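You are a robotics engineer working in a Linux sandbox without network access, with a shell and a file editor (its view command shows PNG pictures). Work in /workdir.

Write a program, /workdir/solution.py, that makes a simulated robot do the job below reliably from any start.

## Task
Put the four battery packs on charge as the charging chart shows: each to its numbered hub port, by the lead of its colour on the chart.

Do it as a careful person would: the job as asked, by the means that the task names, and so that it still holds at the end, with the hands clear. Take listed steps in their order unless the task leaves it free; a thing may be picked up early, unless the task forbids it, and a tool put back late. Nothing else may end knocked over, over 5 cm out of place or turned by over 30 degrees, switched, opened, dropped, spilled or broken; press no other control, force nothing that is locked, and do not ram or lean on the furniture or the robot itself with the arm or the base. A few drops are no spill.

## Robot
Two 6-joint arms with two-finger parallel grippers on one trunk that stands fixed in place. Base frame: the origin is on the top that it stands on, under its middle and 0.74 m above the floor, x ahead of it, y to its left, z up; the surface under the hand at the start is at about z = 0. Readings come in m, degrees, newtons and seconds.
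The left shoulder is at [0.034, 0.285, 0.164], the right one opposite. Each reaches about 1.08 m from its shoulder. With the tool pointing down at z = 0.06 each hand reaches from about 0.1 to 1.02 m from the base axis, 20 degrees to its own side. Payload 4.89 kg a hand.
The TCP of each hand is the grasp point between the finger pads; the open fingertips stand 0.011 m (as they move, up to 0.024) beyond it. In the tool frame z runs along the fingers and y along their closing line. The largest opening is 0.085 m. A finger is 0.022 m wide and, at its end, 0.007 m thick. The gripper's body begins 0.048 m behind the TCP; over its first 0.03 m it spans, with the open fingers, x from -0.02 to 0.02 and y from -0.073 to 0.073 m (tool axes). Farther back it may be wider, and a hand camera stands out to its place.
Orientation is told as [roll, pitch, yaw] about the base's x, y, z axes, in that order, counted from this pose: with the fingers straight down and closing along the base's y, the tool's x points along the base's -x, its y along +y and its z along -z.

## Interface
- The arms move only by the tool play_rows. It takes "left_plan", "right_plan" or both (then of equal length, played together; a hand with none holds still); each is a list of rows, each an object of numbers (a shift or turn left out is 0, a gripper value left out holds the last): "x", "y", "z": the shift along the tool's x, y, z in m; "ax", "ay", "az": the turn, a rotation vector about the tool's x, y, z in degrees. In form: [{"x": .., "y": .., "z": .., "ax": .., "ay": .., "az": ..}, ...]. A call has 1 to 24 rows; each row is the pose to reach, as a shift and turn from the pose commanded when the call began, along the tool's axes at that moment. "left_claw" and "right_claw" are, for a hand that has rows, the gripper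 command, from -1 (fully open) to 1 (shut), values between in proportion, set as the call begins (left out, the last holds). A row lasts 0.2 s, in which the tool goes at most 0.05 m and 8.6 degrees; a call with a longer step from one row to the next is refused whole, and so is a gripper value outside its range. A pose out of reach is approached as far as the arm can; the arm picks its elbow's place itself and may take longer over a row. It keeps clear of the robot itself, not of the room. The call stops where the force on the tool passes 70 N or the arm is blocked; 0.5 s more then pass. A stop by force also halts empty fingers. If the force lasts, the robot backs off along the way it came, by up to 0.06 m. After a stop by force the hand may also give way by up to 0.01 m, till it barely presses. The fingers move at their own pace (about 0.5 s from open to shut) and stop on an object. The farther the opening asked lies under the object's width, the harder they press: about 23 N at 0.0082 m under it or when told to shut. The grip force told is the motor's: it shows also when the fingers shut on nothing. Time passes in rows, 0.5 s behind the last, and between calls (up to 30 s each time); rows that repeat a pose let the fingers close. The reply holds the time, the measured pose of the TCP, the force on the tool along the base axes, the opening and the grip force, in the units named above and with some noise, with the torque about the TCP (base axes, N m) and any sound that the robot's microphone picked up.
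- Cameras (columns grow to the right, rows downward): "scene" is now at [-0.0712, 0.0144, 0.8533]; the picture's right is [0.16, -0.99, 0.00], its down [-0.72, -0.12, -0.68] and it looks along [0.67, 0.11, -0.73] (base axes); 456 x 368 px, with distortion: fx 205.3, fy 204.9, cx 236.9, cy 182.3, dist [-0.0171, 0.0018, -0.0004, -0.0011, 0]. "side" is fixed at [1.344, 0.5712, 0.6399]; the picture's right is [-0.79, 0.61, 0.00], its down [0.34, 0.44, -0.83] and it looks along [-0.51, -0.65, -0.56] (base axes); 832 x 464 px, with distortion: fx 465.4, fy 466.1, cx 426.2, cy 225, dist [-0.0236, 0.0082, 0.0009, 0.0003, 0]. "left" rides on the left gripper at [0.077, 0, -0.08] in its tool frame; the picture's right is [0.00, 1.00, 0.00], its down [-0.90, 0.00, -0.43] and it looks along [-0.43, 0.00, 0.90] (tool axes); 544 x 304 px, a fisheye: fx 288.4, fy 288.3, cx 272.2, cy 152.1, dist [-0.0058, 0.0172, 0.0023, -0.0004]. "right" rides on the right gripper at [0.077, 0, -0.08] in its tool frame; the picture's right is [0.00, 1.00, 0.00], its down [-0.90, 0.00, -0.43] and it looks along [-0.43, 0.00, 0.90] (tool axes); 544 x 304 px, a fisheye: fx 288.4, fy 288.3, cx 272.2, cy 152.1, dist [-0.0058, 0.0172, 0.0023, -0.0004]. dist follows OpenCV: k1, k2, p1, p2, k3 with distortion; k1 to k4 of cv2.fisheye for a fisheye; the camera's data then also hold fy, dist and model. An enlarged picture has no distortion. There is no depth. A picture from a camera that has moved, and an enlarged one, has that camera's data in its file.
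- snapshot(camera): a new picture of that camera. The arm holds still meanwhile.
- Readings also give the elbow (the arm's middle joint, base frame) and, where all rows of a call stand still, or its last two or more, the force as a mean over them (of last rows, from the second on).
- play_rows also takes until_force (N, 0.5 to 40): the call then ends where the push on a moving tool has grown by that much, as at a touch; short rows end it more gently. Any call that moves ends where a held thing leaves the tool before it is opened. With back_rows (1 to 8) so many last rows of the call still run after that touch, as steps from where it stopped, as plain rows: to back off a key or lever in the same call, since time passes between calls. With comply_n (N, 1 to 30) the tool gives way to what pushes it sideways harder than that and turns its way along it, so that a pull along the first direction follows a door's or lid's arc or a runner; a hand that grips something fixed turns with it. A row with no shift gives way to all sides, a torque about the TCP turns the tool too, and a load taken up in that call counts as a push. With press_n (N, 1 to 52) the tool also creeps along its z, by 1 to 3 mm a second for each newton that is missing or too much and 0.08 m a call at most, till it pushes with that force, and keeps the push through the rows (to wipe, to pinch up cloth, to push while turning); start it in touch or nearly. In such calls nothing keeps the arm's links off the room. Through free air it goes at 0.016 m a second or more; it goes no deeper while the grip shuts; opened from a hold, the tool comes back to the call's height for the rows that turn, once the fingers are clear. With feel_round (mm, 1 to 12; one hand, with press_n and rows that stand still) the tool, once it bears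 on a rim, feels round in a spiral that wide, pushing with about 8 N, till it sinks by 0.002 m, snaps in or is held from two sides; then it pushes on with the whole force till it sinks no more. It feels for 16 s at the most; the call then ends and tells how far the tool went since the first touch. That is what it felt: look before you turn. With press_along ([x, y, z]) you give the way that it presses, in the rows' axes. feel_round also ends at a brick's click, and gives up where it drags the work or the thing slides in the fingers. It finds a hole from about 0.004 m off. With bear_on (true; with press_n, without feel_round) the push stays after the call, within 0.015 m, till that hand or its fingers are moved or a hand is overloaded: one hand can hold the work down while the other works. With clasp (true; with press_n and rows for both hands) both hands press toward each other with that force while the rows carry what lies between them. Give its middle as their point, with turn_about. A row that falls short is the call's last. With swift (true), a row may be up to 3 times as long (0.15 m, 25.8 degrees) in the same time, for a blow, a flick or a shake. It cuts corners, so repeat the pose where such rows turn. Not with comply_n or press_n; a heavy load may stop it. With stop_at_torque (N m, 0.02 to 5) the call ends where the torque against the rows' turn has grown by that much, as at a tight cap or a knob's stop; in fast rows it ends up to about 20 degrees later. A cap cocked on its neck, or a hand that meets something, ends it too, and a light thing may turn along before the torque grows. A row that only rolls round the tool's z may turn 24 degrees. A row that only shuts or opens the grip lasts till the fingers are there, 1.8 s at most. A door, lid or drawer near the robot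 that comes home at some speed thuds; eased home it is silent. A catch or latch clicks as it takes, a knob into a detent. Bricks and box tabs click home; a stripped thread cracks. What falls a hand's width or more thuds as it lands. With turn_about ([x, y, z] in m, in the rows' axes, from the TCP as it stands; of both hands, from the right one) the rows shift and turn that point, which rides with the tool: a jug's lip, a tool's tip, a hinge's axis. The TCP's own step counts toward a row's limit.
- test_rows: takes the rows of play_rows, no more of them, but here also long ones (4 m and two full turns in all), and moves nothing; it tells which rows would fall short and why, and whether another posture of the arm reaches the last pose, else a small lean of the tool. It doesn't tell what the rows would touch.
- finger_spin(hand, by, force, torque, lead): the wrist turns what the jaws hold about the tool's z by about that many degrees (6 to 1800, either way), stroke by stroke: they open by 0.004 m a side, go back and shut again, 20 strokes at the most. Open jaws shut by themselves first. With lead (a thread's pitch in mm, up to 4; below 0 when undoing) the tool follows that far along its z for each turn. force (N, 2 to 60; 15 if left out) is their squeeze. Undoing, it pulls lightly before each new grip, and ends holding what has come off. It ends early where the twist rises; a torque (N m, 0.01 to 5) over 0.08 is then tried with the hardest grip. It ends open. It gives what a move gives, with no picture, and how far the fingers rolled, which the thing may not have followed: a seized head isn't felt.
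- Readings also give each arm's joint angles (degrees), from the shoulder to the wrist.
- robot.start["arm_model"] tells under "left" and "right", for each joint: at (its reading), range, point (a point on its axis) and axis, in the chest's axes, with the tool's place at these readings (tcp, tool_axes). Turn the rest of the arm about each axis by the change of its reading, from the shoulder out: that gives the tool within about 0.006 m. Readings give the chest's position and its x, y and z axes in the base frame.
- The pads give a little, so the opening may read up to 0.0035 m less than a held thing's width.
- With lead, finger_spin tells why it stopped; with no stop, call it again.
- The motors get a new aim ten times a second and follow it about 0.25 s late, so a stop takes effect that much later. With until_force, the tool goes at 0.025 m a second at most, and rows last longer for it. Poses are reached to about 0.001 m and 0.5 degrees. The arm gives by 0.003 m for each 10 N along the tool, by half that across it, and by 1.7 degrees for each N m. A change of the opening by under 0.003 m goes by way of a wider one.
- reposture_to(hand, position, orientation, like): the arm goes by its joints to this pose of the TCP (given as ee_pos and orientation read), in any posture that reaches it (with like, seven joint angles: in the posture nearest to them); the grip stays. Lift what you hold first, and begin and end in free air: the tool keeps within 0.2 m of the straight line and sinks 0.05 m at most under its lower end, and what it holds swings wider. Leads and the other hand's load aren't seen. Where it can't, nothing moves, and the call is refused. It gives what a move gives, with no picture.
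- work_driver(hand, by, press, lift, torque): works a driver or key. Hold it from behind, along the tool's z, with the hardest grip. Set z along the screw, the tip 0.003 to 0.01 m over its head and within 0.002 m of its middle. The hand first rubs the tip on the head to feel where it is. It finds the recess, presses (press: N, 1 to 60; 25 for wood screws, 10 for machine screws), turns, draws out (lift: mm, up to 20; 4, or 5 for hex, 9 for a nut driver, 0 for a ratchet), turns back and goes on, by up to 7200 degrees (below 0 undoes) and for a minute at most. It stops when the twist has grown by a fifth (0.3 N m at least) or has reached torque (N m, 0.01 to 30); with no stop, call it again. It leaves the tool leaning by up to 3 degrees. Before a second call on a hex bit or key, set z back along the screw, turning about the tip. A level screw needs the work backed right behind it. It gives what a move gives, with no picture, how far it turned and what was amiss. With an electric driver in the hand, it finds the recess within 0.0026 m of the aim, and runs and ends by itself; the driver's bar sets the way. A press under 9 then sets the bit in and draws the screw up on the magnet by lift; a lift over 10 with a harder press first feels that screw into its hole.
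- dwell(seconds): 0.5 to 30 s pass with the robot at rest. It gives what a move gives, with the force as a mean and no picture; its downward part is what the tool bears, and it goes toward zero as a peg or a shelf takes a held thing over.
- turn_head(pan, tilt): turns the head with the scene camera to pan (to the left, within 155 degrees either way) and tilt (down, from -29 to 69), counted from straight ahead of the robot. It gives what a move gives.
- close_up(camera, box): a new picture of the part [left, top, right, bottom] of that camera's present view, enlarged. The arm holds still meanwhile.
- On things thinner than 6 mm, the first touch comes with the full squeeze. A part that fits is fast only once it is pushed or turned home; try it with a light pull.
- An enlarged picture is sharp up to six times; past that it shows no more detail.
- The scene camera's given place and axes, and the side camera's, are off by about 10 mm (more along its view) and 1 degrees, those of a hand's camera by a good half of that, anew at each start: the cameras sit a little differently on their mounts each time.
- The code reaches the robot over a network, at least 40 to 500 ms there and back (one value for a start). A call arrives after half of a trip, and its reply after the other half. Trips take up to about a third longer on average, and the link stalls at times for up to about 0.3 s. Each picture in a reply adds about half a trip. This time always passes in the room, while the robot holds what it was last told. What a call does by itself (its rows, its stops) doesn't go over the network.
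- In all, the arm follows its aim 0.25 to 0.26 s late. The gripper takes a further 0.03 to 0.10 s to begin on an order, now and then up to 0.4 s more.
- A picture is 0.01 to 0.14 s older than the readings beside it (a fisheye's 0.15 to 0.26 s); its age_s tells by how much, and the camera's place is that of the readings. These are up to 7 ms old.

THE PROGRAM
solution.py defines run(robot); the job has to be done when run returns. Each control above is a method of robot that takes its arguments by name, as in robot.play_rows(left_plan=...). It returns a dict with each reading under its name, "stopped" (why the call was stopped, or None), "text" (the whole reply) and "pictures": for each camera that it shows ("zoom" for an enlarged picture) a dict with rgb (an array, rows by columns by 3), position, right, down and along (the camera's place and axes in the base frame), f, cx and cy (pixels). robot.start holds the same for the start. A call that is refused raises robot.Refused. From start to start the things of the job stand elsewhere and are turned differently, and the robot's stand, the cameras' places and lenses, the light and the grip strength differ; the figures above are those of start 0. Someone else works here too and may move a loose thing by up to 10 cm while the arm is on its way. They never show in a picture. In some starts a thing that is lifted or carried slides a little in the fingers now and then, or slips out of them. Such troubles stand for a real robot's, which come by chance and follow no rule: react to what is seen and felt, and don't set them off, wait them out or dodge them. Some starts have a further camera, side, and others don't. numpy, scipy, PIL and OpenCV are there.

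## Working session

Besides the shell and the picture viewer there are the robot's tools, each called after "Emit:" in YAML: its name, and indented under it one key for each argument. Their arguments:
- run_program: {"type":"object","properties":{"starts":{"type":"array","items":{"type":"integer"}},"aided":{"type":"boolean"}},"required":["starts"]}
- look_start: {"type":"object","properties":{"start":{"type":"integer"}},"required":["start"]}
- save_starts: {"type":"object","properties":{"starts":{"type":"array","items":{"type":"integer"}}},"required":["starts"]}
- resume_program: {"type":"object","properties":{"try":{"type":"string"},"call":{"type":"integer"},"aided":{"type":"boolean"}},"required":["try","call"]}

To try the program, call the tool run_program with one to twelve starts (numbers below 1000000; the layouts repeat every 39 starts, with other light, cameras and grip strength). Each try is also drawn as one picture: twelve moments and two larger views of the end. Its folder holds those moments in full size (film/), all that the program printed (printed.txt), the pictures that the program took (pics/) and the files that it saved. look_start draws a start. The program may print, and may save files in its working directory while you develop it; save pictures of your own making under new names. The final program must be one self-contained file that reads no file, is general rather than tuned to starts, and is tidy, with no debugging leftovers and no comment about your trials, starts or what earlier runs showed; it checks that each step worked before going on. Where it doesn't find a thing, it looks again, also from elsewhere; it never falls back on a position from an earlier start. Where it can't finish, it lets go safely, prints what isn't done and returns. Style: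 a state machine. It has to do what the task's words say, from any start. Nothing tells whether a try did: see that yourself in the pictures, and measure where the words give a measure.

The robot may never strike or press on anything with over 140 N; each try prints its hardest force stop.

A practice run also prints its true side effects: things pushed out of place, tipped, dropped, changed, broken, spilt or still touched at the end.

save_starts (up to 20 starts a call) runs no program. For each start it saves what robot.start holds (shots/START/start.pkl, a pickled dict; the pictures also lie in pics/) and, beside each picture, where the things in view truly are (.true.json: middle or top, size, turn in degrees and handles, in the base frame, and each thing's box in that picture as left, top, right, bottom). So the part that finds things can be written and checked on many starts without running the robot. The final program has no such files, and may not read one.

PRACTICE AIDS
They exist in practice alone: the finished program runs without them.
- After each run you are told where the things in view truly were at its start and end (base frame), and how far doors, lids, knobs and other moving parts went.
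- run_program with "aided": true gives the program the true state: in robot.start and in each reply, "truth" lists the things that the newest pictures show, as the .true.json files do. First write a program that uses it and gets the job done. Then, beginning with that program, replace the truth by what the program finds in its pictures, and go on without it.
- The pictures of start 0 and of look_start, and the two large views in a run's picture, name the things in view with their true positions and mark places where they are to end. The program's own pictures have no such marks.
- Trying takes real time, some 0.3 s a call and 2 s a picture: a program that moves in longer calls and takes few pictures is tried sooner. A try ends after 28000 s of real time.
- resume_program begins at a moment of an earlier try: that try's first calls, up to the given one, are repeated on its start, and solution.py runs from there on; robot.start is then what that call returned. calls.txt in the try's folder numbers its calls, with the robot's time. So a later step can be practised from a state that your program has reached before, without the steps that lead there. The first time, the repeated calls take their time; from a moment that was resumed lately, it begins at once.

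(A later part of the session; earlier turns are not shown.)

View /workdir/tmp/c.png

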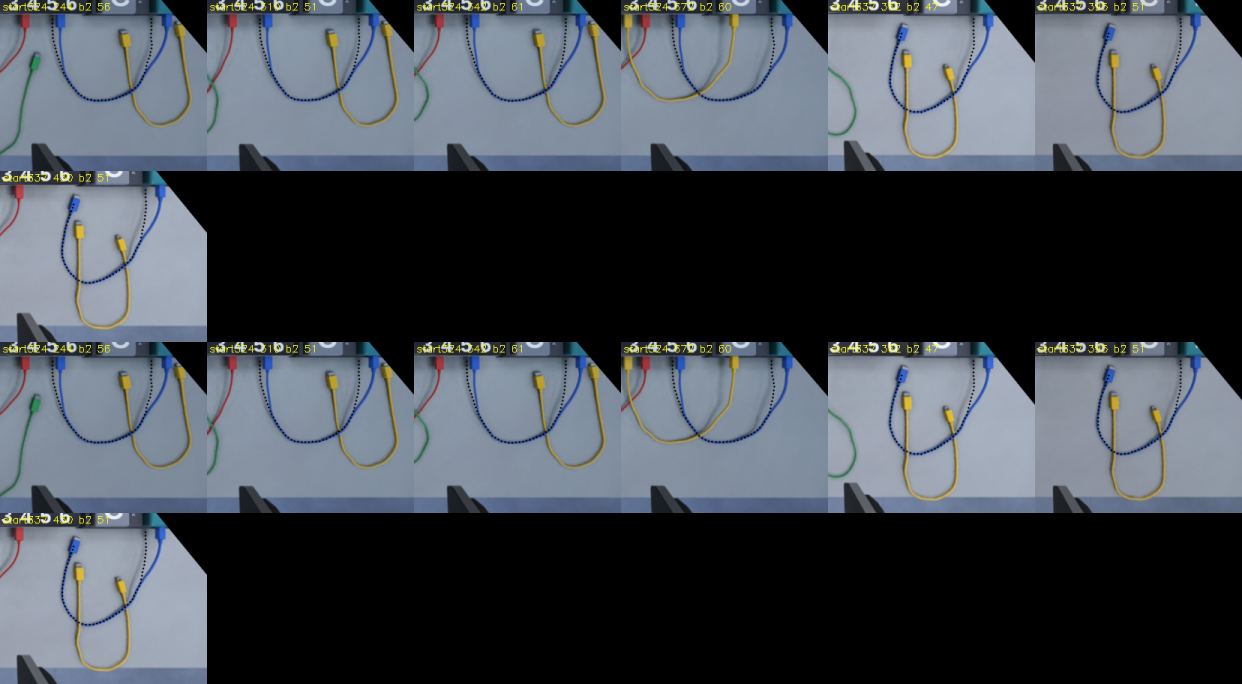

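Emit:
run_program:
  starts: [738,739,740,702,703,704,706,707,708,709,711,715]

```text
start 738: the program ran to its end; ended at 748 s after 559 calls; force stops 0; side effects: none; picture: runs/042_start738/film.png
truly, at the start (base frame, m): green lead middle [0.948, -0.081, 0.002]; large green plug middle [0.814, -0.048, 0.005], turned 103.0 degrees; small green plug middle [0.842, -0.169, 0.004], turned 103.0 degrees; red lead middle [0.979, -0.411, 0.002]; large red plug middle [0.882, -0.312, 0.005], turned 71.0 degrees; small red plug middle [0.843, -0.429, 0.004], turned 71.0 degrees; yellow lead middle [0.958, 0.216, 0.002]; large yellow plug middle [0.827, 0.172, 0.005], turned 82.0 degrees; small yellow plug middle [0.844, 0.294, 0.004], turned 82.0 degrees; blue lead middle [0.92, 0.046, 0.002]; large blue plug middle [0.791, -0.005, 0.005], turned 85.0 degrees; small blue plug middle [0.802, 0.118, 0.004], turned 85.0 degrees; charging chart middle [0.463, -0.019, 0.133], turned 90.0 degrees; battery pack middle [0.66, -0.25, 0.028], turned 90.0 degrees; battery pack middle [0.66, 0.15, 0.028], turned 90.0 degrees; battery pack middle [0.66, -0.36, 0.028], turned 90.0 degrees
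truly, at the end (base frame, m): green lead middle [0.854, -0.23, 0.014]; large green plug middle [0.744, -0.104, 0.028], turned 90.0 degrees; small green plug middle [0.744, -0.36, 0.028], turned 90.0 degrees; red lead middle [0.859, -0.147, 0.012]; large red plug middle [0.744, -0.032, 0.028], turned 90.0 degrees; small red plug middle [0.744, -0.25, 0.028], turned 90.0 degrees; yellow lead middle [0.857, 0.055, 0.015]; large yellow plug middle [0.744, -0.068, 0.028], turned 90.0 degrees; small yellow plug middle [0.744, 0.149, 0.028], turned 90.0 degrees; blue lead middle [0.854, 0.129, 0.012]; large blue plug middle [0.744, 0.04, 0.028], turned 90.0 degrees; small blue plug middle [0.744, 0.259, 0.028], turned 90.0 degrees; battery pack middle [0.66, 0.26, 0.028], turned 90.0 degrees; battery pack middle [0.66, -0.25, 0.028], turned 90.0 degrees; battery pack middle [0.66, -0.36, 0.028], turned 90.0 degrees; battery pack middle [0.66, 0.15, 0.028], turned 90.0 degrees
truly, parts that move: brown snack box left back ear turns from 90 (shut) to 0 (open) degrees: 0 at the start, 0 to 0 on the way, 0 at the end; brown snack box left side turns from 90 (shut) to 0 (open) degrees: 0 at the start, 0 to 0 on the way, 0 at the end; brown snack box left front ear turns from 90 (shut) to 0 (open) degrees: -0 at the start, -0 to -0 on the way, -0 at the end
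chart: pack A by the green lead to port 2, pack B by the red lead to port 4, pack C by the yellow lead to port 3, pack D by the blue lead to port 6
all packs are on charge as the chart shows

start 739: the program ran to its end; ended at 788 s after 543 calls; force stops 0; side effects: none; picture: runs/042_start739/film.png
truly, at the start (base frame, m): green lead middle [0.929, -0.048, 0.002]; large green plug middle [0.801, -0.004, 0.005], turned 96.0 degrees; small green plug middle [0.812, -0.119, 0.004], turned 96.0 degrees; red lead middle [0.982, -0.232, 0.002]; large red plug middle [0.866, -0.157, 0.005], turned 84.0 degrees; small red plug middle [0.854, -0.28, 0.004], turned 84.0 degrees; yellow lead middle [0.938, 0.369, 0.002]; large yellow plug middle [0.815, 0.305, 0.005], turned 91.0 degrees; small yellow plug middle [0.813, 0.429, 0.004], turned 91.0 degrees; blue lead middle [0.962, 0.093, 0.002]; large blue plug middle [0.832, 0.125, 0.005], turned 55.0 degrees; small blue plug middle [0.874, 0.168, 0.004], turned 74.0 degrees; charging chart middle [0.469, 0.088, 0.133], turned 89.0 degrees; battery pack middle [0.66, 0.25, 0.028], turned 90.0 degrees; battery pack middle [0.66, 0.36, 0.028], turned 90.0 degrees; battery pack middle [0.66, -0.26, 0.028], turned 90.0 degrees
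truly, at the end (base frame, m): green lead middle [0.849, -0.113, 0.013]; large green plug middle [0.744, -0.004, 0.028], turned 90.0 degrees; small green plug middle [0.744, -0.26, 0.028], turned 90.0 degrees; red lead middle [0.854, -0.066, 0.014]; large red plug middle [0.744, 0.068, 0.028], turned 90.0 degrees; small red plug middle [0.744, -0.15, 0.028], turned 90.0 degrees; yellow lead middle [0.856, 0.158, 0.016]; large yellow plug middle [0.744, 0.032, 0.028], turned 90.0 degrees; small yellow plug middle [0.744, 0.25, 0.028], turned 90.0 degrees; blue lead middle [0.854, 0.228, 0.012]; large blue plug middle [0.744, 0.14, 0.028], turned 90.0 degrees; small blue plug middle [0.744, 0.36, 0.028], turned 90.0 degrees; charging chart middle [0.469, 0.088, 0.133], turned 89.0 degrees; battery pack middle [0.659, -0.26, 0.028], turned 90.0 degrees; battery pack middle [0.66, 0.25, 0.028], turned 90.0 degrees; battery pack middle [0.66, 0.36, 0.028], turned 90.0 degrees
truly, parts that move: brown snack box left side turns from 90 (shut) to 0 (open) degrees: 0 at the start, 0 to 0 on the way, 0 at the end
chart: pack A by the green lead to port 2, pack B by the red lead to port 4, pack C by the yellow lead to port 3, pack D by the blue lead to port 6
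all packs are on charge as the chart shows

start 740: the program ran to its end; ended at 981 s after 598 calls; force stops 0; side effects: none; picture: runs/042_start740/film.png
truly, at the start (base frame, m): green lead middle [0.957, -0.077, 0.002]; large green plug middle [0.82, -0.054, 0.005], turned 107.0 degrees; small green plug middle [0.857, -0.172, 0.004], turned 107.0 degrees; red lead middle [0.883, -0.483, 0.002]; large red plug middle [0.793, -0.377, 0.005], turned 67.0 degrees; small red plug middle [0.745, -0.491, 0.004], turned 67.0 degrees; yellow lead middle [0.94, 0.294, 0.002]; large yellow plug middle [0.838, 0.2, 0.005], turned 106.0 degrees; small yellow plug middle [0.804, 0.32, 0.004], turned 106.0 degrees; blue lead middle [0.975, 0.1, 0.002]; large blue plug middle [0.899, -0.016, 0.005], turned 120.0 degrees; small blue plug middle [0.837, 0.092, 0.004], turned 120.0 degrees; charging chart middle [0.469, -0.014, 0.133], turned 91.0 degrees; battery pack middle [0.66, -0.36, 0.028], turned 90.0 degrees; battery pack middle [0.66, -0.25, 0.028], turned 90.0 degrees; battery pack middle [0.66, 0.15, 0.028], turned 90.0 degrees
truly, at the end (base frame, m): green lead middle [0.854, -0.23, 0.012]; large green plug middle [0.744, -0.104, 0.028], turned 90.0 degrees; small green plug middle [0.744, -0.36, 0.028], turned 90.0 degrees; red lead middle [0.86, -0.145, 0.013]; large red plug middle [0.744, -0.032, 0.028], turned 90.0 degrees; small red plug middle [0.744, -0.25, 0.028], turned 90.0 degrees; yellow lead middle [0.857, 0.058, 0.015]; large yellow plug middle [0.744, -0.068, 0.028], turned 90.0 degrees; small yellow plug middle [0.744, 0.15, 0.028], turned 90.0 degrees; blue lead middle [0.854, 0.127, 0.012]; large blue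 plug middle [0.744, 0.04, 0.028], turned 90.0 degrees; small blue plug middle [0.744, 0.259, 0.028], turned 90.0 degrees; battery pack middle [0.66, 0.26, 0.028], turned 90.0 degrees; battery pack middle [0.66, -0.25, 0.028], turned 90.0 degrees; battery pack middle [0.66, -0.36, 0.028], turned 90.0 degrees; battery pack middle [0.66, 0.15, 0.028], turned 90.0 degrees
truly, parts that move: brown snack box left back ear turns from 90 (shut) to 0 (open) degrees: 0 at the start, 0 to 0 on the way, 0 at the end; brown snack box left side turns from 90 (shut) to 0 (open) degrees: 0 at the start, 0 to 0 on the way, 0 at the end
chart: pack A by the green lead to port 2, pack B by the red lead to port 4, pack C by the yellow lead to port 3, pack D by the blue lead to port 6
all packs are on charge as the chart shows

start 702: the program ran to its end; ended at 746 s after 552 calls; force stops 0; side effects: none; picture: runs/042_start702/film.png
truly, at the start (base frame, m): green lead middle [0.982, -0.127, 0.002]; large green plug middle [0.853, -0.076, 0.005], turned 95.0 degrees; small green plug middle [0.864, -0.199, 0.004], turned 95.0 degrees; red lead middle [0.914, -0.327, 0.002]; large red plug middle [0.777, -0.311, 0.005], turned 110.0 degrees; small red plug middle [0.82, -0.427, 0.004], turned 110.0 degrees; yellow lead middle [0.978, 0.205, 0.002]; large yellow plug middle [0.843, 0.233, 0.005], turned 52.0 degrees; small yellow plug middle [0.92, 0.33, 0.004], turned 52.0 degrees; blue lead middle [0.921, 0.066, 0.002]; large blue plug middle [0.801, -0.004, 0.005], turned 93.0 degrees; small blue plug middle [0.794, 0.12, 0.004], turned 93.0 degrees; battery pack middle [0.66, -0.36, 0.028], turned 90.0 degrees; battery pack middle [0.66,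 -0.25, 0.028], turned 90.0 degrees; battery pack middle [0.66, 0.26, 0.028], turned 90.0 degrees; battery pack middle [0.66, 0.15, 0.028], turned 90.0 degrees
truly, at the end (base frame, m): green lead middle [0.853, -0.22, 0.013]; large green plug middle [0.744, -0.104, 0.028], turned 90.0 degrees; small green plug middle [0.744, -0.36, 0.028], turned 90.0 degrees; red lead middle [0.854, -0.163, 0.014]; large red plug middle [0.744, -0.032, 0.028], turned 90.0 degrees; small red plug middle [0.744, -0.25, 0.028], turned 90.0 degrees; yellow lead middle [0.859, 0.038, 0.013]; large yellow plug middle [0.744, -0.068, 0.028], turned 90.0 degrees; small yellow plug middle [0.744, 0.15, 0.028], turned 90.0 degrees; blue lead middle [0.86, 0.151, 0.013]; large blue plug middle [0.744, 0.04, 0.028], turned 90.0 degrees; small blue plug middle [0.744, 0.26, 0.028], turned 90.0 degrees; battery pack middle [0.66, 0.26, 0.028], turned 90.0 degrees; battery pack middle [0.659, -0.25, 0.028], turned 90.0 degrees; battery pack middle [0.659, -0.36, 0.028], turned 90.0 degrees; battery pack middle [0.66, 0.15, 0.028], turned 90.0 degrees
truly, parts that move: brown snack box left back ear turns from 90 (shut) to 0 (open) degrees: 0 at the start, 0 to 0 on the way, 0 at the end; brown snack box left side turns from 90 (shut) to 0 (open) degrees: 0 at the start, 0 to 0 on the way, 0 at the end
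chart: pack A by the green lead to port 2, pack B by the red lead to port 4, pack C by the yellow lead to port 3, pack D by the blue lead to port 6
all packs are on charge as the chart shows

start 703: the program ran to its end; ended at 694 s after 525 calls; force stops 0; side effects: none; picture: runs/042_start703/film.png
truly, at the start (base frame, m): green lead middle [0.969, -0.076, 0.002]; large green plug middle [0.835, -0.042, 0.005], turned 102.0 degrees; small green plug middle [0.862, -0.163, 0.004], turned 102.0 degrees; red lead middle [0.969, -0.342, 0.002]; large red plug middle [0.835, -0.304, 0.005], turned 101.0 degrees; small red plug middle [0.859, -0.426, 0.004], turned 101.0 degrees; yellow lead middle [0.903, 0.336, 0.002]; large yellow plug middle [0.818, 0.227, 0.005], turned 115.0 degrees; small yellow plug middle [0.765, 0.339, 0.004], turned 115.0 degrees; blue lead middle [0.946, 0.111, 0.002]; large blue plug middle [0.844, 0.018, 0.005], turned 106.0 degrees; small blue plug middle [0.81, 0.137, 0.004], turned 106.0 degrees; battery pack middle [0.66, 0.26, 0.028], turned 90.0 degrees; charging chart middle [0.461, -0.05, 0.133], turned 90.0 degrees; battery pack middle [0.66, 0.15, 0.028], turned 90.0 degrees; battery pack middle [0.66, -0.25, 0.028], turned 90.0 degrees
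truly, at the end (base frame, m): green lead middle [0.852, -0.22, 0.012]; large green plug middle [0.744, -0.104, 0.028], turned 90.0 degrees; small green plug middle [0.744, -0.36, 0.028], turned 90.0 degrees; red lead middle [0.855, -0.159, 0.014]; large red plug middle [0.744, -0.032, 0.028], turned 90.0 degrees; small red plug middle [0.744, -0.25, 0.028], turned 90.0 degrees; yellow lead middle [0.86, 0.04, 0.014]; large yellow plug middle [0.744, -0.068, 0.028], turned 90.0 degrees; small yellow plug middle [0.744, 0.15, 0.028], turned 90.0 degrees; blue lead middle [0.859, 0.153, 0.012]; large blue plug middle [0.744, 0.04, 0.027], turned 90.0 degrees; small blue plug middle [0.744, 0.26, 0.028], turned 90.0 degrees; battery pack middle [0.66, 0.26, 0.028], turned 90.0 degrees; battery pack middle [0.659, -0.25, 0.028], turned 90.0 degrees; battery pack middle [0.659, -0.36, 0.028], turned 90.0 degrees; charging chart middle [0.461, -0.05, 0.133], turned 90.0 degrees
truly, parts that move: brown snack box left back ear turns from 90 (shut) to 0 (open) degrees: 0 at the start, 0 to 0 on the way, 0 at the end; brown snack box left side turns from 90 (shut) to 0 (open) degrees: 0 at the start, 0 to 0 on the way, 0 at the end
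chart: pack A by the green lead to port 2, pack B by the red lead to port 4, pack C by the yellow lead to port 3, pack D by the blue lead to port 6
all packs are on charge as the chart shows

start 704: the program ran to its end; ended at 862 s after 591 calls; force stops 0; side effects: none; picture: runs/042_start704/film.png
truly, at the start (base frame, m): green lead middle [0.962, -0.172, 0.002]; large green plug middle [0.876, -0.064, 0.005], turned 65.0 degrees; small green plug middle [0.824, -0.176, 0.004], turned 65.0 degrees; red lead middle [0.928, -0.361, 0.002]; large red plug middle [0.829, -0.265, 0.005], turned 73.0 degrees; small red plug middle [0.792, -0.383, 0.004], turned 73.0 degrees; yellow lead middle [0.978, 0.289, 0.002]; large yellow plug middle [0.874, 0.197, 0.005], turned 105.0 degrees; small yellow plug middle [0.843, 0.317, 0.004], turned 105.0 degrees; blue lead middle [0.939, 0.145, 0.002]; large blue plug middle [0.858, 0.037, 0.005], turned 120.0 degrees; small blue plug middle [0.797, 0.145, 0.004], turned 120.0 degrees; battery pack middle [0.66, 0.26, 0.028], turned 90.0 degrees; battery pack middle [0.66, 0.15, 0.028], turned 90.0 degrees; charging chart middle [0.461, -0.05, 0.133], turned 90.0 degrees; battery pack middle [0.66, -0.25, 0.028], turned 90.0 degrees
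truly, at the end (base frame, m): green lead middle [0.852, -0.218, 0.014]; large green plug middle [0.744, -0.104, 0.028], turned 90.0 degrees; small green plug middle [0.744, -0.36, 0.028], turned 90.0 degrees; red lead middle [0.854, -0.164, 0.011]; large red plug middle [0.744, -0.032, 0.028], turned 90.0 degrees; small red plug middle [0.744, -0.25, 0.028], turned 90.0 degrees; yellow lead middle [0.855, 0.064, 0.015]; large yellow plug middle [0.744, -0.068, 0.028], turned 90.0 degrees; small yellow plug middle [0.744, 0.15, 0.028], turned 90.0 degrees; blue lead middle [0.854, 0.126, 0.012]; large blue plug middle [0.744, 0.04, 0.028], turned 90.0 degrees; small blue plug middle [0.744, 0.26, 0.028], turned 90.0 degrees; battery pack middle [0.66, 0.26, 0.028], turned 90.0 degrees; battery pack middle [0.659, -0.25, 0.028], turned 90.0 degrees; battery pack middle [0.659, -0.36, 0.028], turned 90.0 degrees; charging chart middle [0.461, -0.05, 0.133], turned 90.0 degrees
truly, parts that move: brown snack box left back ear turns from 90 (shut) to 0 (open) degrees: 0 at the start, 0 to 0 on the way, 0 at the end; brown snack box left side turns from 90 (shut) to 0 (open) degrees: 0 at the start, 0 to 0 on the way, 0 at the end; brown snack box left front ear turns from 90 (shut) to 0 (open) degrees: -0 at the start, -0 to -0 on the way, -0 at the end
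chart: pack A by the green lead to port 2, pack B by the red lead to port 4, pack C by the yellow lead to port 3, pack D by the blue lead to port 6
all packs are on charge as the chart shows

start 706: the program ran to its end; ended at 1033 s after 705 calls; force stops 0; side effects: none; picture: runs/042_start706/film.png
truly, at the start (base frame, m): green lead middle [0.941, -0.096, 0.002]; large green plug middle [0.813, -0.096, 0.005], turned 127.0 degrees; small green plug middle [0.855, -0.214, 0.004], turned 117.0 degrees; red lead middle [0.96, -0.363, 0.002]; large red plug middle [0.865, -0.262, 0.005], turned 70.0 degrees; small red plug middle [0.823, -0.379, 0.004], turned 70.0 degrees; yellow lead middle [0.899, 0.345, 0.002]; large yellow plug middle [0.798, 0.251, 0.005], turned 106.0 degrees; small yellow plug middle [0.763, 0.37, 0.004], turned 106.0 degrees; blue lead middle [0.975, 0.042, 0.003]; large blue plug middle [0.905, -0.095, 0.005], turned 132.0 degrees; small blue plug middle [0.839, 0.045, 0.004], turned 117.0 degrees; battery pack middle [0.66, 0.26, 0.028], turned 90.0 degrees; battery pack middle [0.66, 0.15, 0.028], turned 90.0 degrees; charging chart middle [0.47, -0.086, 0.133], turned 91.0 degrees; battery pack middle [0.66, -0.25, 0.028], turned 90.0 degrees
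truly, at the end (base frame, m): green lead middle [0.853, -0.221, 0.012]; large green plug middle [0.744, -0.104, 0.028], turned 90.0 degrees; small green plug middle [0.744, -0.359, 0.028], turned 90.0 degrees; red lead middle [0.854, -0.165, 0.015]; large red plug middle [0.744, -0.032, 0.028], turned 90.0 degrees; small red plug middle [0.744, -0.25, 0.028], turned 90.0 degrees; yellow lead middle [0.846, 0.07, 0.013]; large yellow plug middle [0.744, -0.068, 0.028], turned 90.0 degrees; small yellow plug middle [0.744, 0.15, 0.028], turned 90.0 degrees; blue lead middle [0.858, 0.144, 0.012]; large blue plug middle [0.744, 0.04, 0.028], turned 90.0 degrees; small blue plug middle [0.744, 0.26, 0.028], turned 90.0 degrees; charging chart middle [0.47, -0.086, 0.133], turned 91.0 degrees; battery pack middle [0.66, -0.25, 0.028], turned 90.0 degrees; battery pack middle [0.66, 0.26, 0.028], turned 90.0 degrees; battery pack middle [0.66, -0.36, 0.028], turned 90.0 degrees
truly, parts that move: brown snack box left back ear turns from 90 (shut) to 0 (open) degrees: 0 at the start, 0 to 0 on the way, 0 at the end; brown snack box left side turns from 90 (shut) to 0 (open) degrees: 0 at the start, 0 to 0 on the way, 0 at the end
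chart: pack A by the green lead to port 2, pack B by the red lead to port 4, pack C by the yellow lead to port 3, pack D by the blue lead to port 6
insert: the large blue plug did not go in
all packs are on charge as the chart shows

start 707: the program ran to its end; ended at 861 s after 595 calls; force stops 0; side effects: none; picture: runs/042_start707/film.png
truly, at the start (base frame, m): green lead middle [0.944, -0.129, 0.002]; large green plug middle [0.833, -0.048, 0.005], turned 81.0 degrees; small green plug middle [0.813, -0.17, 0.004], turned 81.0 degrees; red lead middle [1.029, -0.32, 0.001]; large red plug middle [0.914, -0.243, 0.005], turned 83.0 degrees; small red plug middle [0.9, -0.366, 0.004], turned 83.0 degrees; yellow lead middle [0.919, 0.355, 0.002]; large yellow plug middle [0.826, 0.252, 0.005], turned 111.0 degrees; small yellow plug middle [0.782, 0.368, 0.004], turned 111.0 degrees; blue lead middle [0.906, 0.095, 0.002]; large blue plug middle [0.775, 0.052, 0.005], turned 81.0 degrees; small blue plug middle [0.794, 0.174, 0.004], turned 81.0 degrees; battery pack middle [0.66, 0.26, 0.028], turned 90.0 degrees; battery pack middle [0.66, -0.25, 0.028], turned 90.0 degrees; charging chart middle [0.47, -0.052, 0.133], turned 92.0 degrees; battery pack middle [0.66, -0.36, 0.028], turned 90.0 degrees
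truly, at the end (base frame, m): green lead middle [0.855, -0.23, 0.014]; large green plug middle [0.744, -0.104, 0.028], turned 90.0 degrees; small green plug middle [0.744, -0.36, 0.028], turned 90.0 degrees; red lead middle [0.859, -0.147, 0.012]; large red plug middle [0.744, -0.032, 0.028], turned 90.0 degrees; small red plug middle [0.744, -0.25, 0.028], turned 90.0 degrees; yellow lead middle [0.86, 0.044, 0.014]; large yellow plug middle [0.744, -0.068, 0.028], turned 90.0 degrees; small yellow plug middle [0.744, 0.15, 0.028], turned 90.0 degrees; blue lead middle [0.859, 0.145, 0.012]; large blue plug middle [0.744, 0.04, 0.028], turned 90.0 degrees; small blue plug middle [0.744, 0.26, 0.028], turned 90.0 degrees; battery pack middle [0.66, -0.25, 0.028], turned 90.0 degrees; battery pack middle [0.66, 0.26, 0.028], turned 90.0 degrees; charging chart middle [0.47, -0.052, 0.133], turned 92.0 degrees; battery pack middle [0.66, -0.36, 0.028], turned 90.0 degrees
truly, parts that move: brown snack box left back ear turns from 90 (shut) to 0 (open) degrees: 0 at the start, 0 to 0 on the way, 0 at the end; brown snack box left side turns from 90 (shut) to 0 (open) degrees: 0 at the start, 0 to 0 on the way, 0 at the end; brown snack box left front ear turns from 90 (shut) to 0 (open) degrees: -0 at the start, -0 to -0 on the way, -0 at the end
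chart: pack A by the green lead to port 2, pack B by the red lead to port 4, pack C by the yellow lead to port 3, pack D by the blue lead to port 6
all packs are on charge as the chart shows

start 708: the program ran to its end; ended at 824 s after 627 calls; force stops 0; side effects: none; picture: runs/042_start708/film.png
truly, at the start (base frame, m): green lead middle [0.917, -0.129, 0.002]; large green plug middle [0.796, -0.062, 0.005], turned 88.0 degrees; small green plug middle [0.791, -0.186, 0.004], turned 88.0 degrees; red lead middle [0.997, -0.319, 0.002]; large red plug middle [0.859, -0.305, 0.005], turned 111.0 degrees; small red plug middle [0.904, -0.421, 0.004], turned 111.0 degrees; yellow lead middle [0.99, 0.184, 0.002]; large yellow plug middle [0.882, 0.099, 0.005], turned 106.0 degrees; small yellow plug middle [0.857, 0.219, 0.004], turned 102.0 degrees; blue lead middle [0.919, 0.16, 0.003]; large blue plug middle [0.835, 0.063, 0.005], turned 107.0 degrees; small blue plug middle [0.771, 0.179, 0.004], turned 102.0 degrees; battery pack middle [0.66, -0.36, 0.028], turned 90.0 degrees; battery pack middle [0.66, -0.25, 0.028], turned 90.0 degrees; battery pack middle [0.66, 0.26, 0.028], turned 90.0 degrees; battery pack middle [0.66, 0.15, 0.028], turned 90.0 degrees
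truly, at the end (base frame, m): green lead middle [0.854, -0.234, 0.013]; large green plug middle [0.744, -0.104, 0.028], turned 90.0 degrees; small green plug middle [0.744, -0.36, 0.028], turned 90.0 degrees; red lead middle [0.859, -0.139, 0.011]; large red plug middle [0.744, -0.032, 0.028], turned 90.0 degrees; small red plug middle [0.744, -0.25, 0.027], turned 90.0 degrees; yellow lead middle [0.854, 0.065, 0.014]; large yellow plug middle [0.744, -0.068, 0.028], turned 90.0 degrees; small yellow plug middle [0.744, 0.15, 0.028], turned 90.0 degrees; blue lead middle [0.848, 0.118, 0.014]; large blue plug middle [0.744, 0.04, 0.028], turned 90.0 degrees; small blue plug middle [0.744, 0.26, 0.028], turned 90.0 degrees; charging chart middle [0.47, -0.075, 0.133], turned 92.0 degrees; battery pack middle [0.659, -0.25, 0.028], turned 90.0 degrees; battery pack middle [0.66, 0.26, 0.028], turned 90.0 degrees; battery pack middle [0.659, -0.36, 0.028], turned 90.0 degrees
truly, parts that move: brown snack box left back ear turns from 90 (shut) to 0 (open) degrees: 0 at the start, 0 to 0 on the way, 0 at the end; brown snack box left side turns from 90 (shut) to 0 (open) degrees: 0 at the start, 0 to 0 on the way, 0 at the end
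chart: pack A by the green lead to port 2, pack B by the red lead to port 4, pack C by the yellow lead to port 3, pack D by the blue lead to port 6
lift: the fingers do not hold the large yellow plug (gap 11.6 mm)
all packs are on charge as the chart shows

start 709: the program ran to its end; ended at 913 s after 552 calls; force stops 0; side effects: none; picture: runs/042_start709/film.png
truly, at the start (base frame, m): green lead middle [0.927, -0.206, 0.002]; large green plug middle [0.838, -0.099, 0.005], turned 66.0 degrees; small green plug middle [0.789, -0.213, 0.004], turned 66.0 degrees; red lead middle [0.964, -0.344, 0.002]; large red plug middle [0.826, -0.347, 0.005], turned 118.0 degrees; small red plug middle [0.884, -0.457, 0.004], turned 118.0 degrees; yellow lead middle [0.893, 0.328, 0.002]; large yellow plug middle [0.775, 0.256, 0.005], turned 94.0 degrees; small yellow plug middle [0.766, 0.38, 0.004], turned 94.0 degrees; blue lead middle [0.913, 0.074, 0.002]; large blue plug middle [0.776, 0.055, 0.005], turned 71.0 degrees; small blue plug middle [0.817, 0.172, 0.004], turned 71.0 degrees; battery pack middle [0.66, -0.36, 0.028], turned 90.0 degrees; battery pack middle [0.66, -0.25, 0.028], turned 90.0 degrees; battery pack middle [0.66, 0.26, 0.028], turned 90.0 degrees; battery pack middle [0.66, 0.15, 0.028], turned 90.0 degrees
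truly, at the end (base frame, m): green lead middle [0.854, -0.23, 0.014]; large green plug middle [0.744, -0.104, 0.028], turned 90.0 degrees; small green plug middle [0.744, -0.36, 0.028], turned 90.0 degrees; red lead middle [0.859, -0.148, 0.012]; large red plug middle [0.744, -0.032, 0.028], turned 90.0 degrees; small red plug middle [0.744, -0.25, 0.028], turned 90.0 degrees; yellow lead middle [0.86, 0.044, 0.014]; large yellow plug middle [0.744, -0.068, 0.028], turned 90.0 degrees; small yellow plug middle [0.744, 0.15, 0.028], turned 90.0 degrees; blue lead middle [0.859, 0.145, 0.012]; large blue plug middle [0.744, 0.04, 0.028], turned 90.0 degrees; small blue plug middle [0.744, 0.26, 0.028], turned 90.0 degrees; battery pack middle [0.66, 0.26, 0.028], turned 90.0 degrees; battery pack middle [0.659, -0.25, 0.028], turned 90.0 degrees; battery pack middle [0.659, -0.36, 0.028], turned 90.0 degrees; charging chart middle [0.461, -0.05, 0.133], turned 90.0 degrees
truly, parts that move: brown snack box left back ear turns from 90 (shut) to 0 (open) degrees: 0 at the start, 0 to 0 on the way, 0 at the end; brown snack box left side turns from 90 (shut) to 0 (open) degrees: 0 at the start, 0 to 0 on the way, 0 at the end
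chart: pack A by the green lead to port 2, pack B by the red lead to port 4, pack C by the yellow lead to port 3, pack D by the blue lead to port 6
all packs are on charge as the chart shows

start 711: the program ran to its end; ended at 767 s after 580 calls; force stops 0; side effects: none; picture: runs/042_start711/film.png
truly, at the start (base frame, m): green lead middle [0.915, -0.224, 0.003]; large green plug middle [0.804, -0.157, 0.005], turned 79.0 degrees; small green plug middle [0.78, -0.279, 0.004], turned 79.0 degrees; red lead middle [1.024, -0.419, 0.001]; large red plug middle [0.969, -0.292, 0.005], turned 50.0 degrees; small red plug middle [0.89, -0.388, 0.004], turned 50.0 degrees; yellow lead middle [0.999, 0.334, 0.002]; large yellow plug middle [0.934, 0.212, 0.005], turned 125.0 degrees; small yellow plug middle [0.863, 0.313, 0.004], turned 125.0 degrees; blue lead middle [0.933, -0.094, 0.002]; large blue plug middle [0.794, -0.087, 0.005], turned 61.0 degrees; small blue plug middle [0.856, 0.021, 0.004], turned 61.0 degrees; charging chart middle [0.467, -0.032, 0.133], turned 89.0 degrees; battery pack middle [0.66, 0.26, 0.028], turned 90.0 degrees; battery pack middle [0.66, -0.25, 0.028], turned 90.0 degrees; battery pack middle [0.66, 0.15, 0.028], turned 90.0 degrees
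truly, at the end (base frame, m): green lead middle [0.853, -0.224, 0.013]; large green plug middle [0.744, -0.104, 0.028], turned 90.0 degrees; small green plug middle [0.744, -0.36, 0.028], turned 90.0 degrees; red lead middle [0.86, -0.142, 0.014]; large red plug middle [0.744, -0.032, 0.028], turned 90.0 degrees; small red plug middle [0.744, -0.251, 0.028], turned 90.0 degrees; yellow lead middle [0.854, 0.065, 0.014]; large yellow plug middle [0.744, -0.068, 0.028], turned 90.0 degrees; small yellow plug middle [0.744, 0.15, 0.028], turned 90.0 degrees; blue lead middle [0.854, 0.128, 0.012]; large blue plug middle [0.744, 0.04, 0.028], turned 90.0 degrees; small blue plug middle [0.744, 0.26, 0.028], turned 90.0 degrees; battery pack middle [0.66, -0.25, 0.028], turned 90.0 degrees; battery pack middle [0.66, 0.26, 0.028], turned 90.0 degrees; battery pack middle [0.659, -0.36, 0.028], turned 90.0 degrees; battery pack middle [0.66, 0.15, 0.028], turned 90.0 degrees
truly, parts that move: brown snack box left back ear turns from 90 (shut) to 0 (open) degrees: 0 at the start, 0 to 0 on the way, 0 at the end; brown snack box left side turns from 90 (shut) to 0 (open) degrees: 0 at the start, 0 to 0 on the way, 0 at the end
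chart: pack A by the green lead to port 2, pack B by the red lead to port 4, pack C by the yellow lead to port 3, pack D by the blue lead to port 6
all packs are on charge as the chart shows

start 715: the program ran to its end; ended at 1133 s after 762 calls; force stops 0; side effects: none; picture: runs/042_start715/film.png
truly, at the start (base frame, m): green lead middle [0.984, -0.049, 0.003]; large green plug middle [0.847, -0.05, 0.005], turned 117.0 degrees; small green plug middle [0.902, -0.16, 0.004], turned 117.0 degrees; red lead middle [0.925, -0.336, 0.002]; large red plug middle [0.811, -0.258, 0.005], turned 82.0 degrees; small red plug middle [0.794, -0.381, 0.004], turned 82.0 degrees; yellow lead middle [0.998, 0.18, 0.003]; large yellow plug middle [0.9, 0.076, 0.005], turned 112.0 degrees; small yellow plug middle [0.864, 0.204, 0.004], turned 107.0 degrees; blue lead middle [0.955, 0.038, 0.003]; large blue plug middle [0.817, 0.03, 0.005], turned 66.0 degrees; small blue plug middle [0.867, 0.144, 0.004], turned 67.0 degrees; battery pack middle [0.66, 0.15, 0.028], turned 90.0 degrees; charging chart middle [0.461, -0.05, 0.133], turned 90.0 degrees; battery pack middle [0.66, 0.26, 0.028], turned 90.0 degrees; battery pack middle [0.66, -0.25, 0.028], turned 90.0 degrees
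truly, at the end (base frame, m): green lead middle [0.852, -0.22, 0.013]; large green plug middle [0.744, -0.104, 0.028], turned 90.0 degrees; small green plug middle [0.744, -0.36, 0.028], turned 90.0 degrees; red lead middle [0.855, -0.163, 0.014]; large red plug middle [0.744, -0.032, 0.028], turned 90.0 degrees; small red plug middle [0.744, -0.25, 0.028], turned 90.0 degrees; yellow lead middle [0.859, 0.044, 0.013]; large yellow plug middle [0.744, -0.068, 0.028], turned 90.0 degrees; small yellow plug middle [0.744, 0.15, 0.028], turned 90.0 degrees; blue lead middle [0.859, 0.148, 0.014]; large blue plug middle [0.744, 0.04, 0.028], turned 90.0 degrees; small blue plug middle [0.744, 0.26, 0.028], turned 90.0 degrees; battery pack middle [0.66, 0.26, 0.028], turned 90.0 degrees; battery pack middle [0.659, -0.25, 0.028], turned 90.0 degrees; battery pack middle [0.659, -0.36, 0.028], turned 90.0 degrees; charging chart middle [0.461, -0.05, 0.133], turned 90.0 degrees
truly, parts that move: brown snack box left back ear turns from 90 (shut) to 0 (open) degrees: 0 at the start, 0 to 0 on the way, 0 at the end; brown snack box left side turns from 90 (shut) to 0 (open) degrees: 0 at the start, 0 to 0 on the way, 0 at the end
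chart: pack A by the green lead to port 2, pack B by the red lead to port 4, pack C by the yellow lead to port 3, pack D by the blue lead to port 6
all packs are on charge as the chart shows
```

View /workdir/runs/042_start706/film.png

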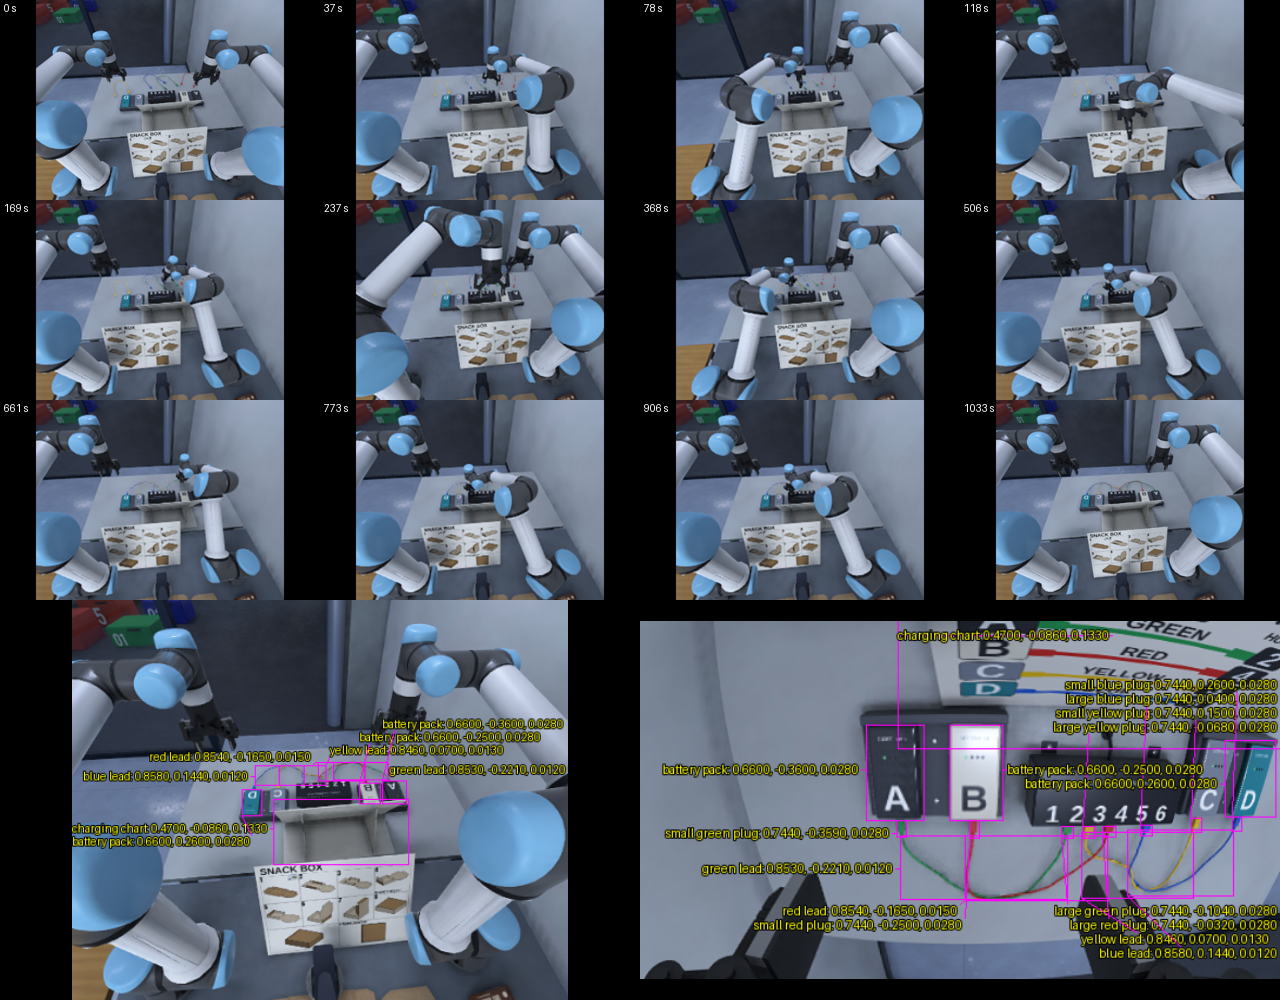

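```bash
cd /workdir; cmp solution.py runs/042_start706/solution.py && cmp solution.py old/main_041.py && echo same; grep -n -E "open\(|pickle|truth|TODO|practice|debug|import " solution.py; grep -n "print(" solution.py; grep -n "^LARGE\|^SMALL" solution.py; awk 'length>120' solution.py | wc -l
```

```text
same
5:from collections import Counter
6:from dataclasses import dataclass, replace
7:from functools import cache, cached_property, lru_cache
8:from itertools import combinations, islice
9:from operator import attrgetter
10:from typing import NamedTuple
12:import cv2
13:import numpy as np
14:from scipy.ndimage import map_coordinates
15:from scipy.optimize import least_squares, minimize
16:from scipy.spatial.transform import Rotation
1142:                print(f"{state.__name__}: {trouble}")
1290:                print("chart:", ", ".join(f"pack {letter} by the {colour} lead to port {digit}"
1576:            print(f"the {self.plug} had worked loose and was pressed home")
1683:        print("\n".join(f"not done: {what}" for what in undone) or "all packs are on charge as the chart shows")
592:LARGE = PlugKind("large", (0.028, 0.016, 0.009), (0.0095, 0.012, 0.0045), 0.006)
593:SMALL = PlugKind("small", (0.026, 0.0125, 0.0085), (0.007, 0.0083, 0.0026), 0.004)
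0
```

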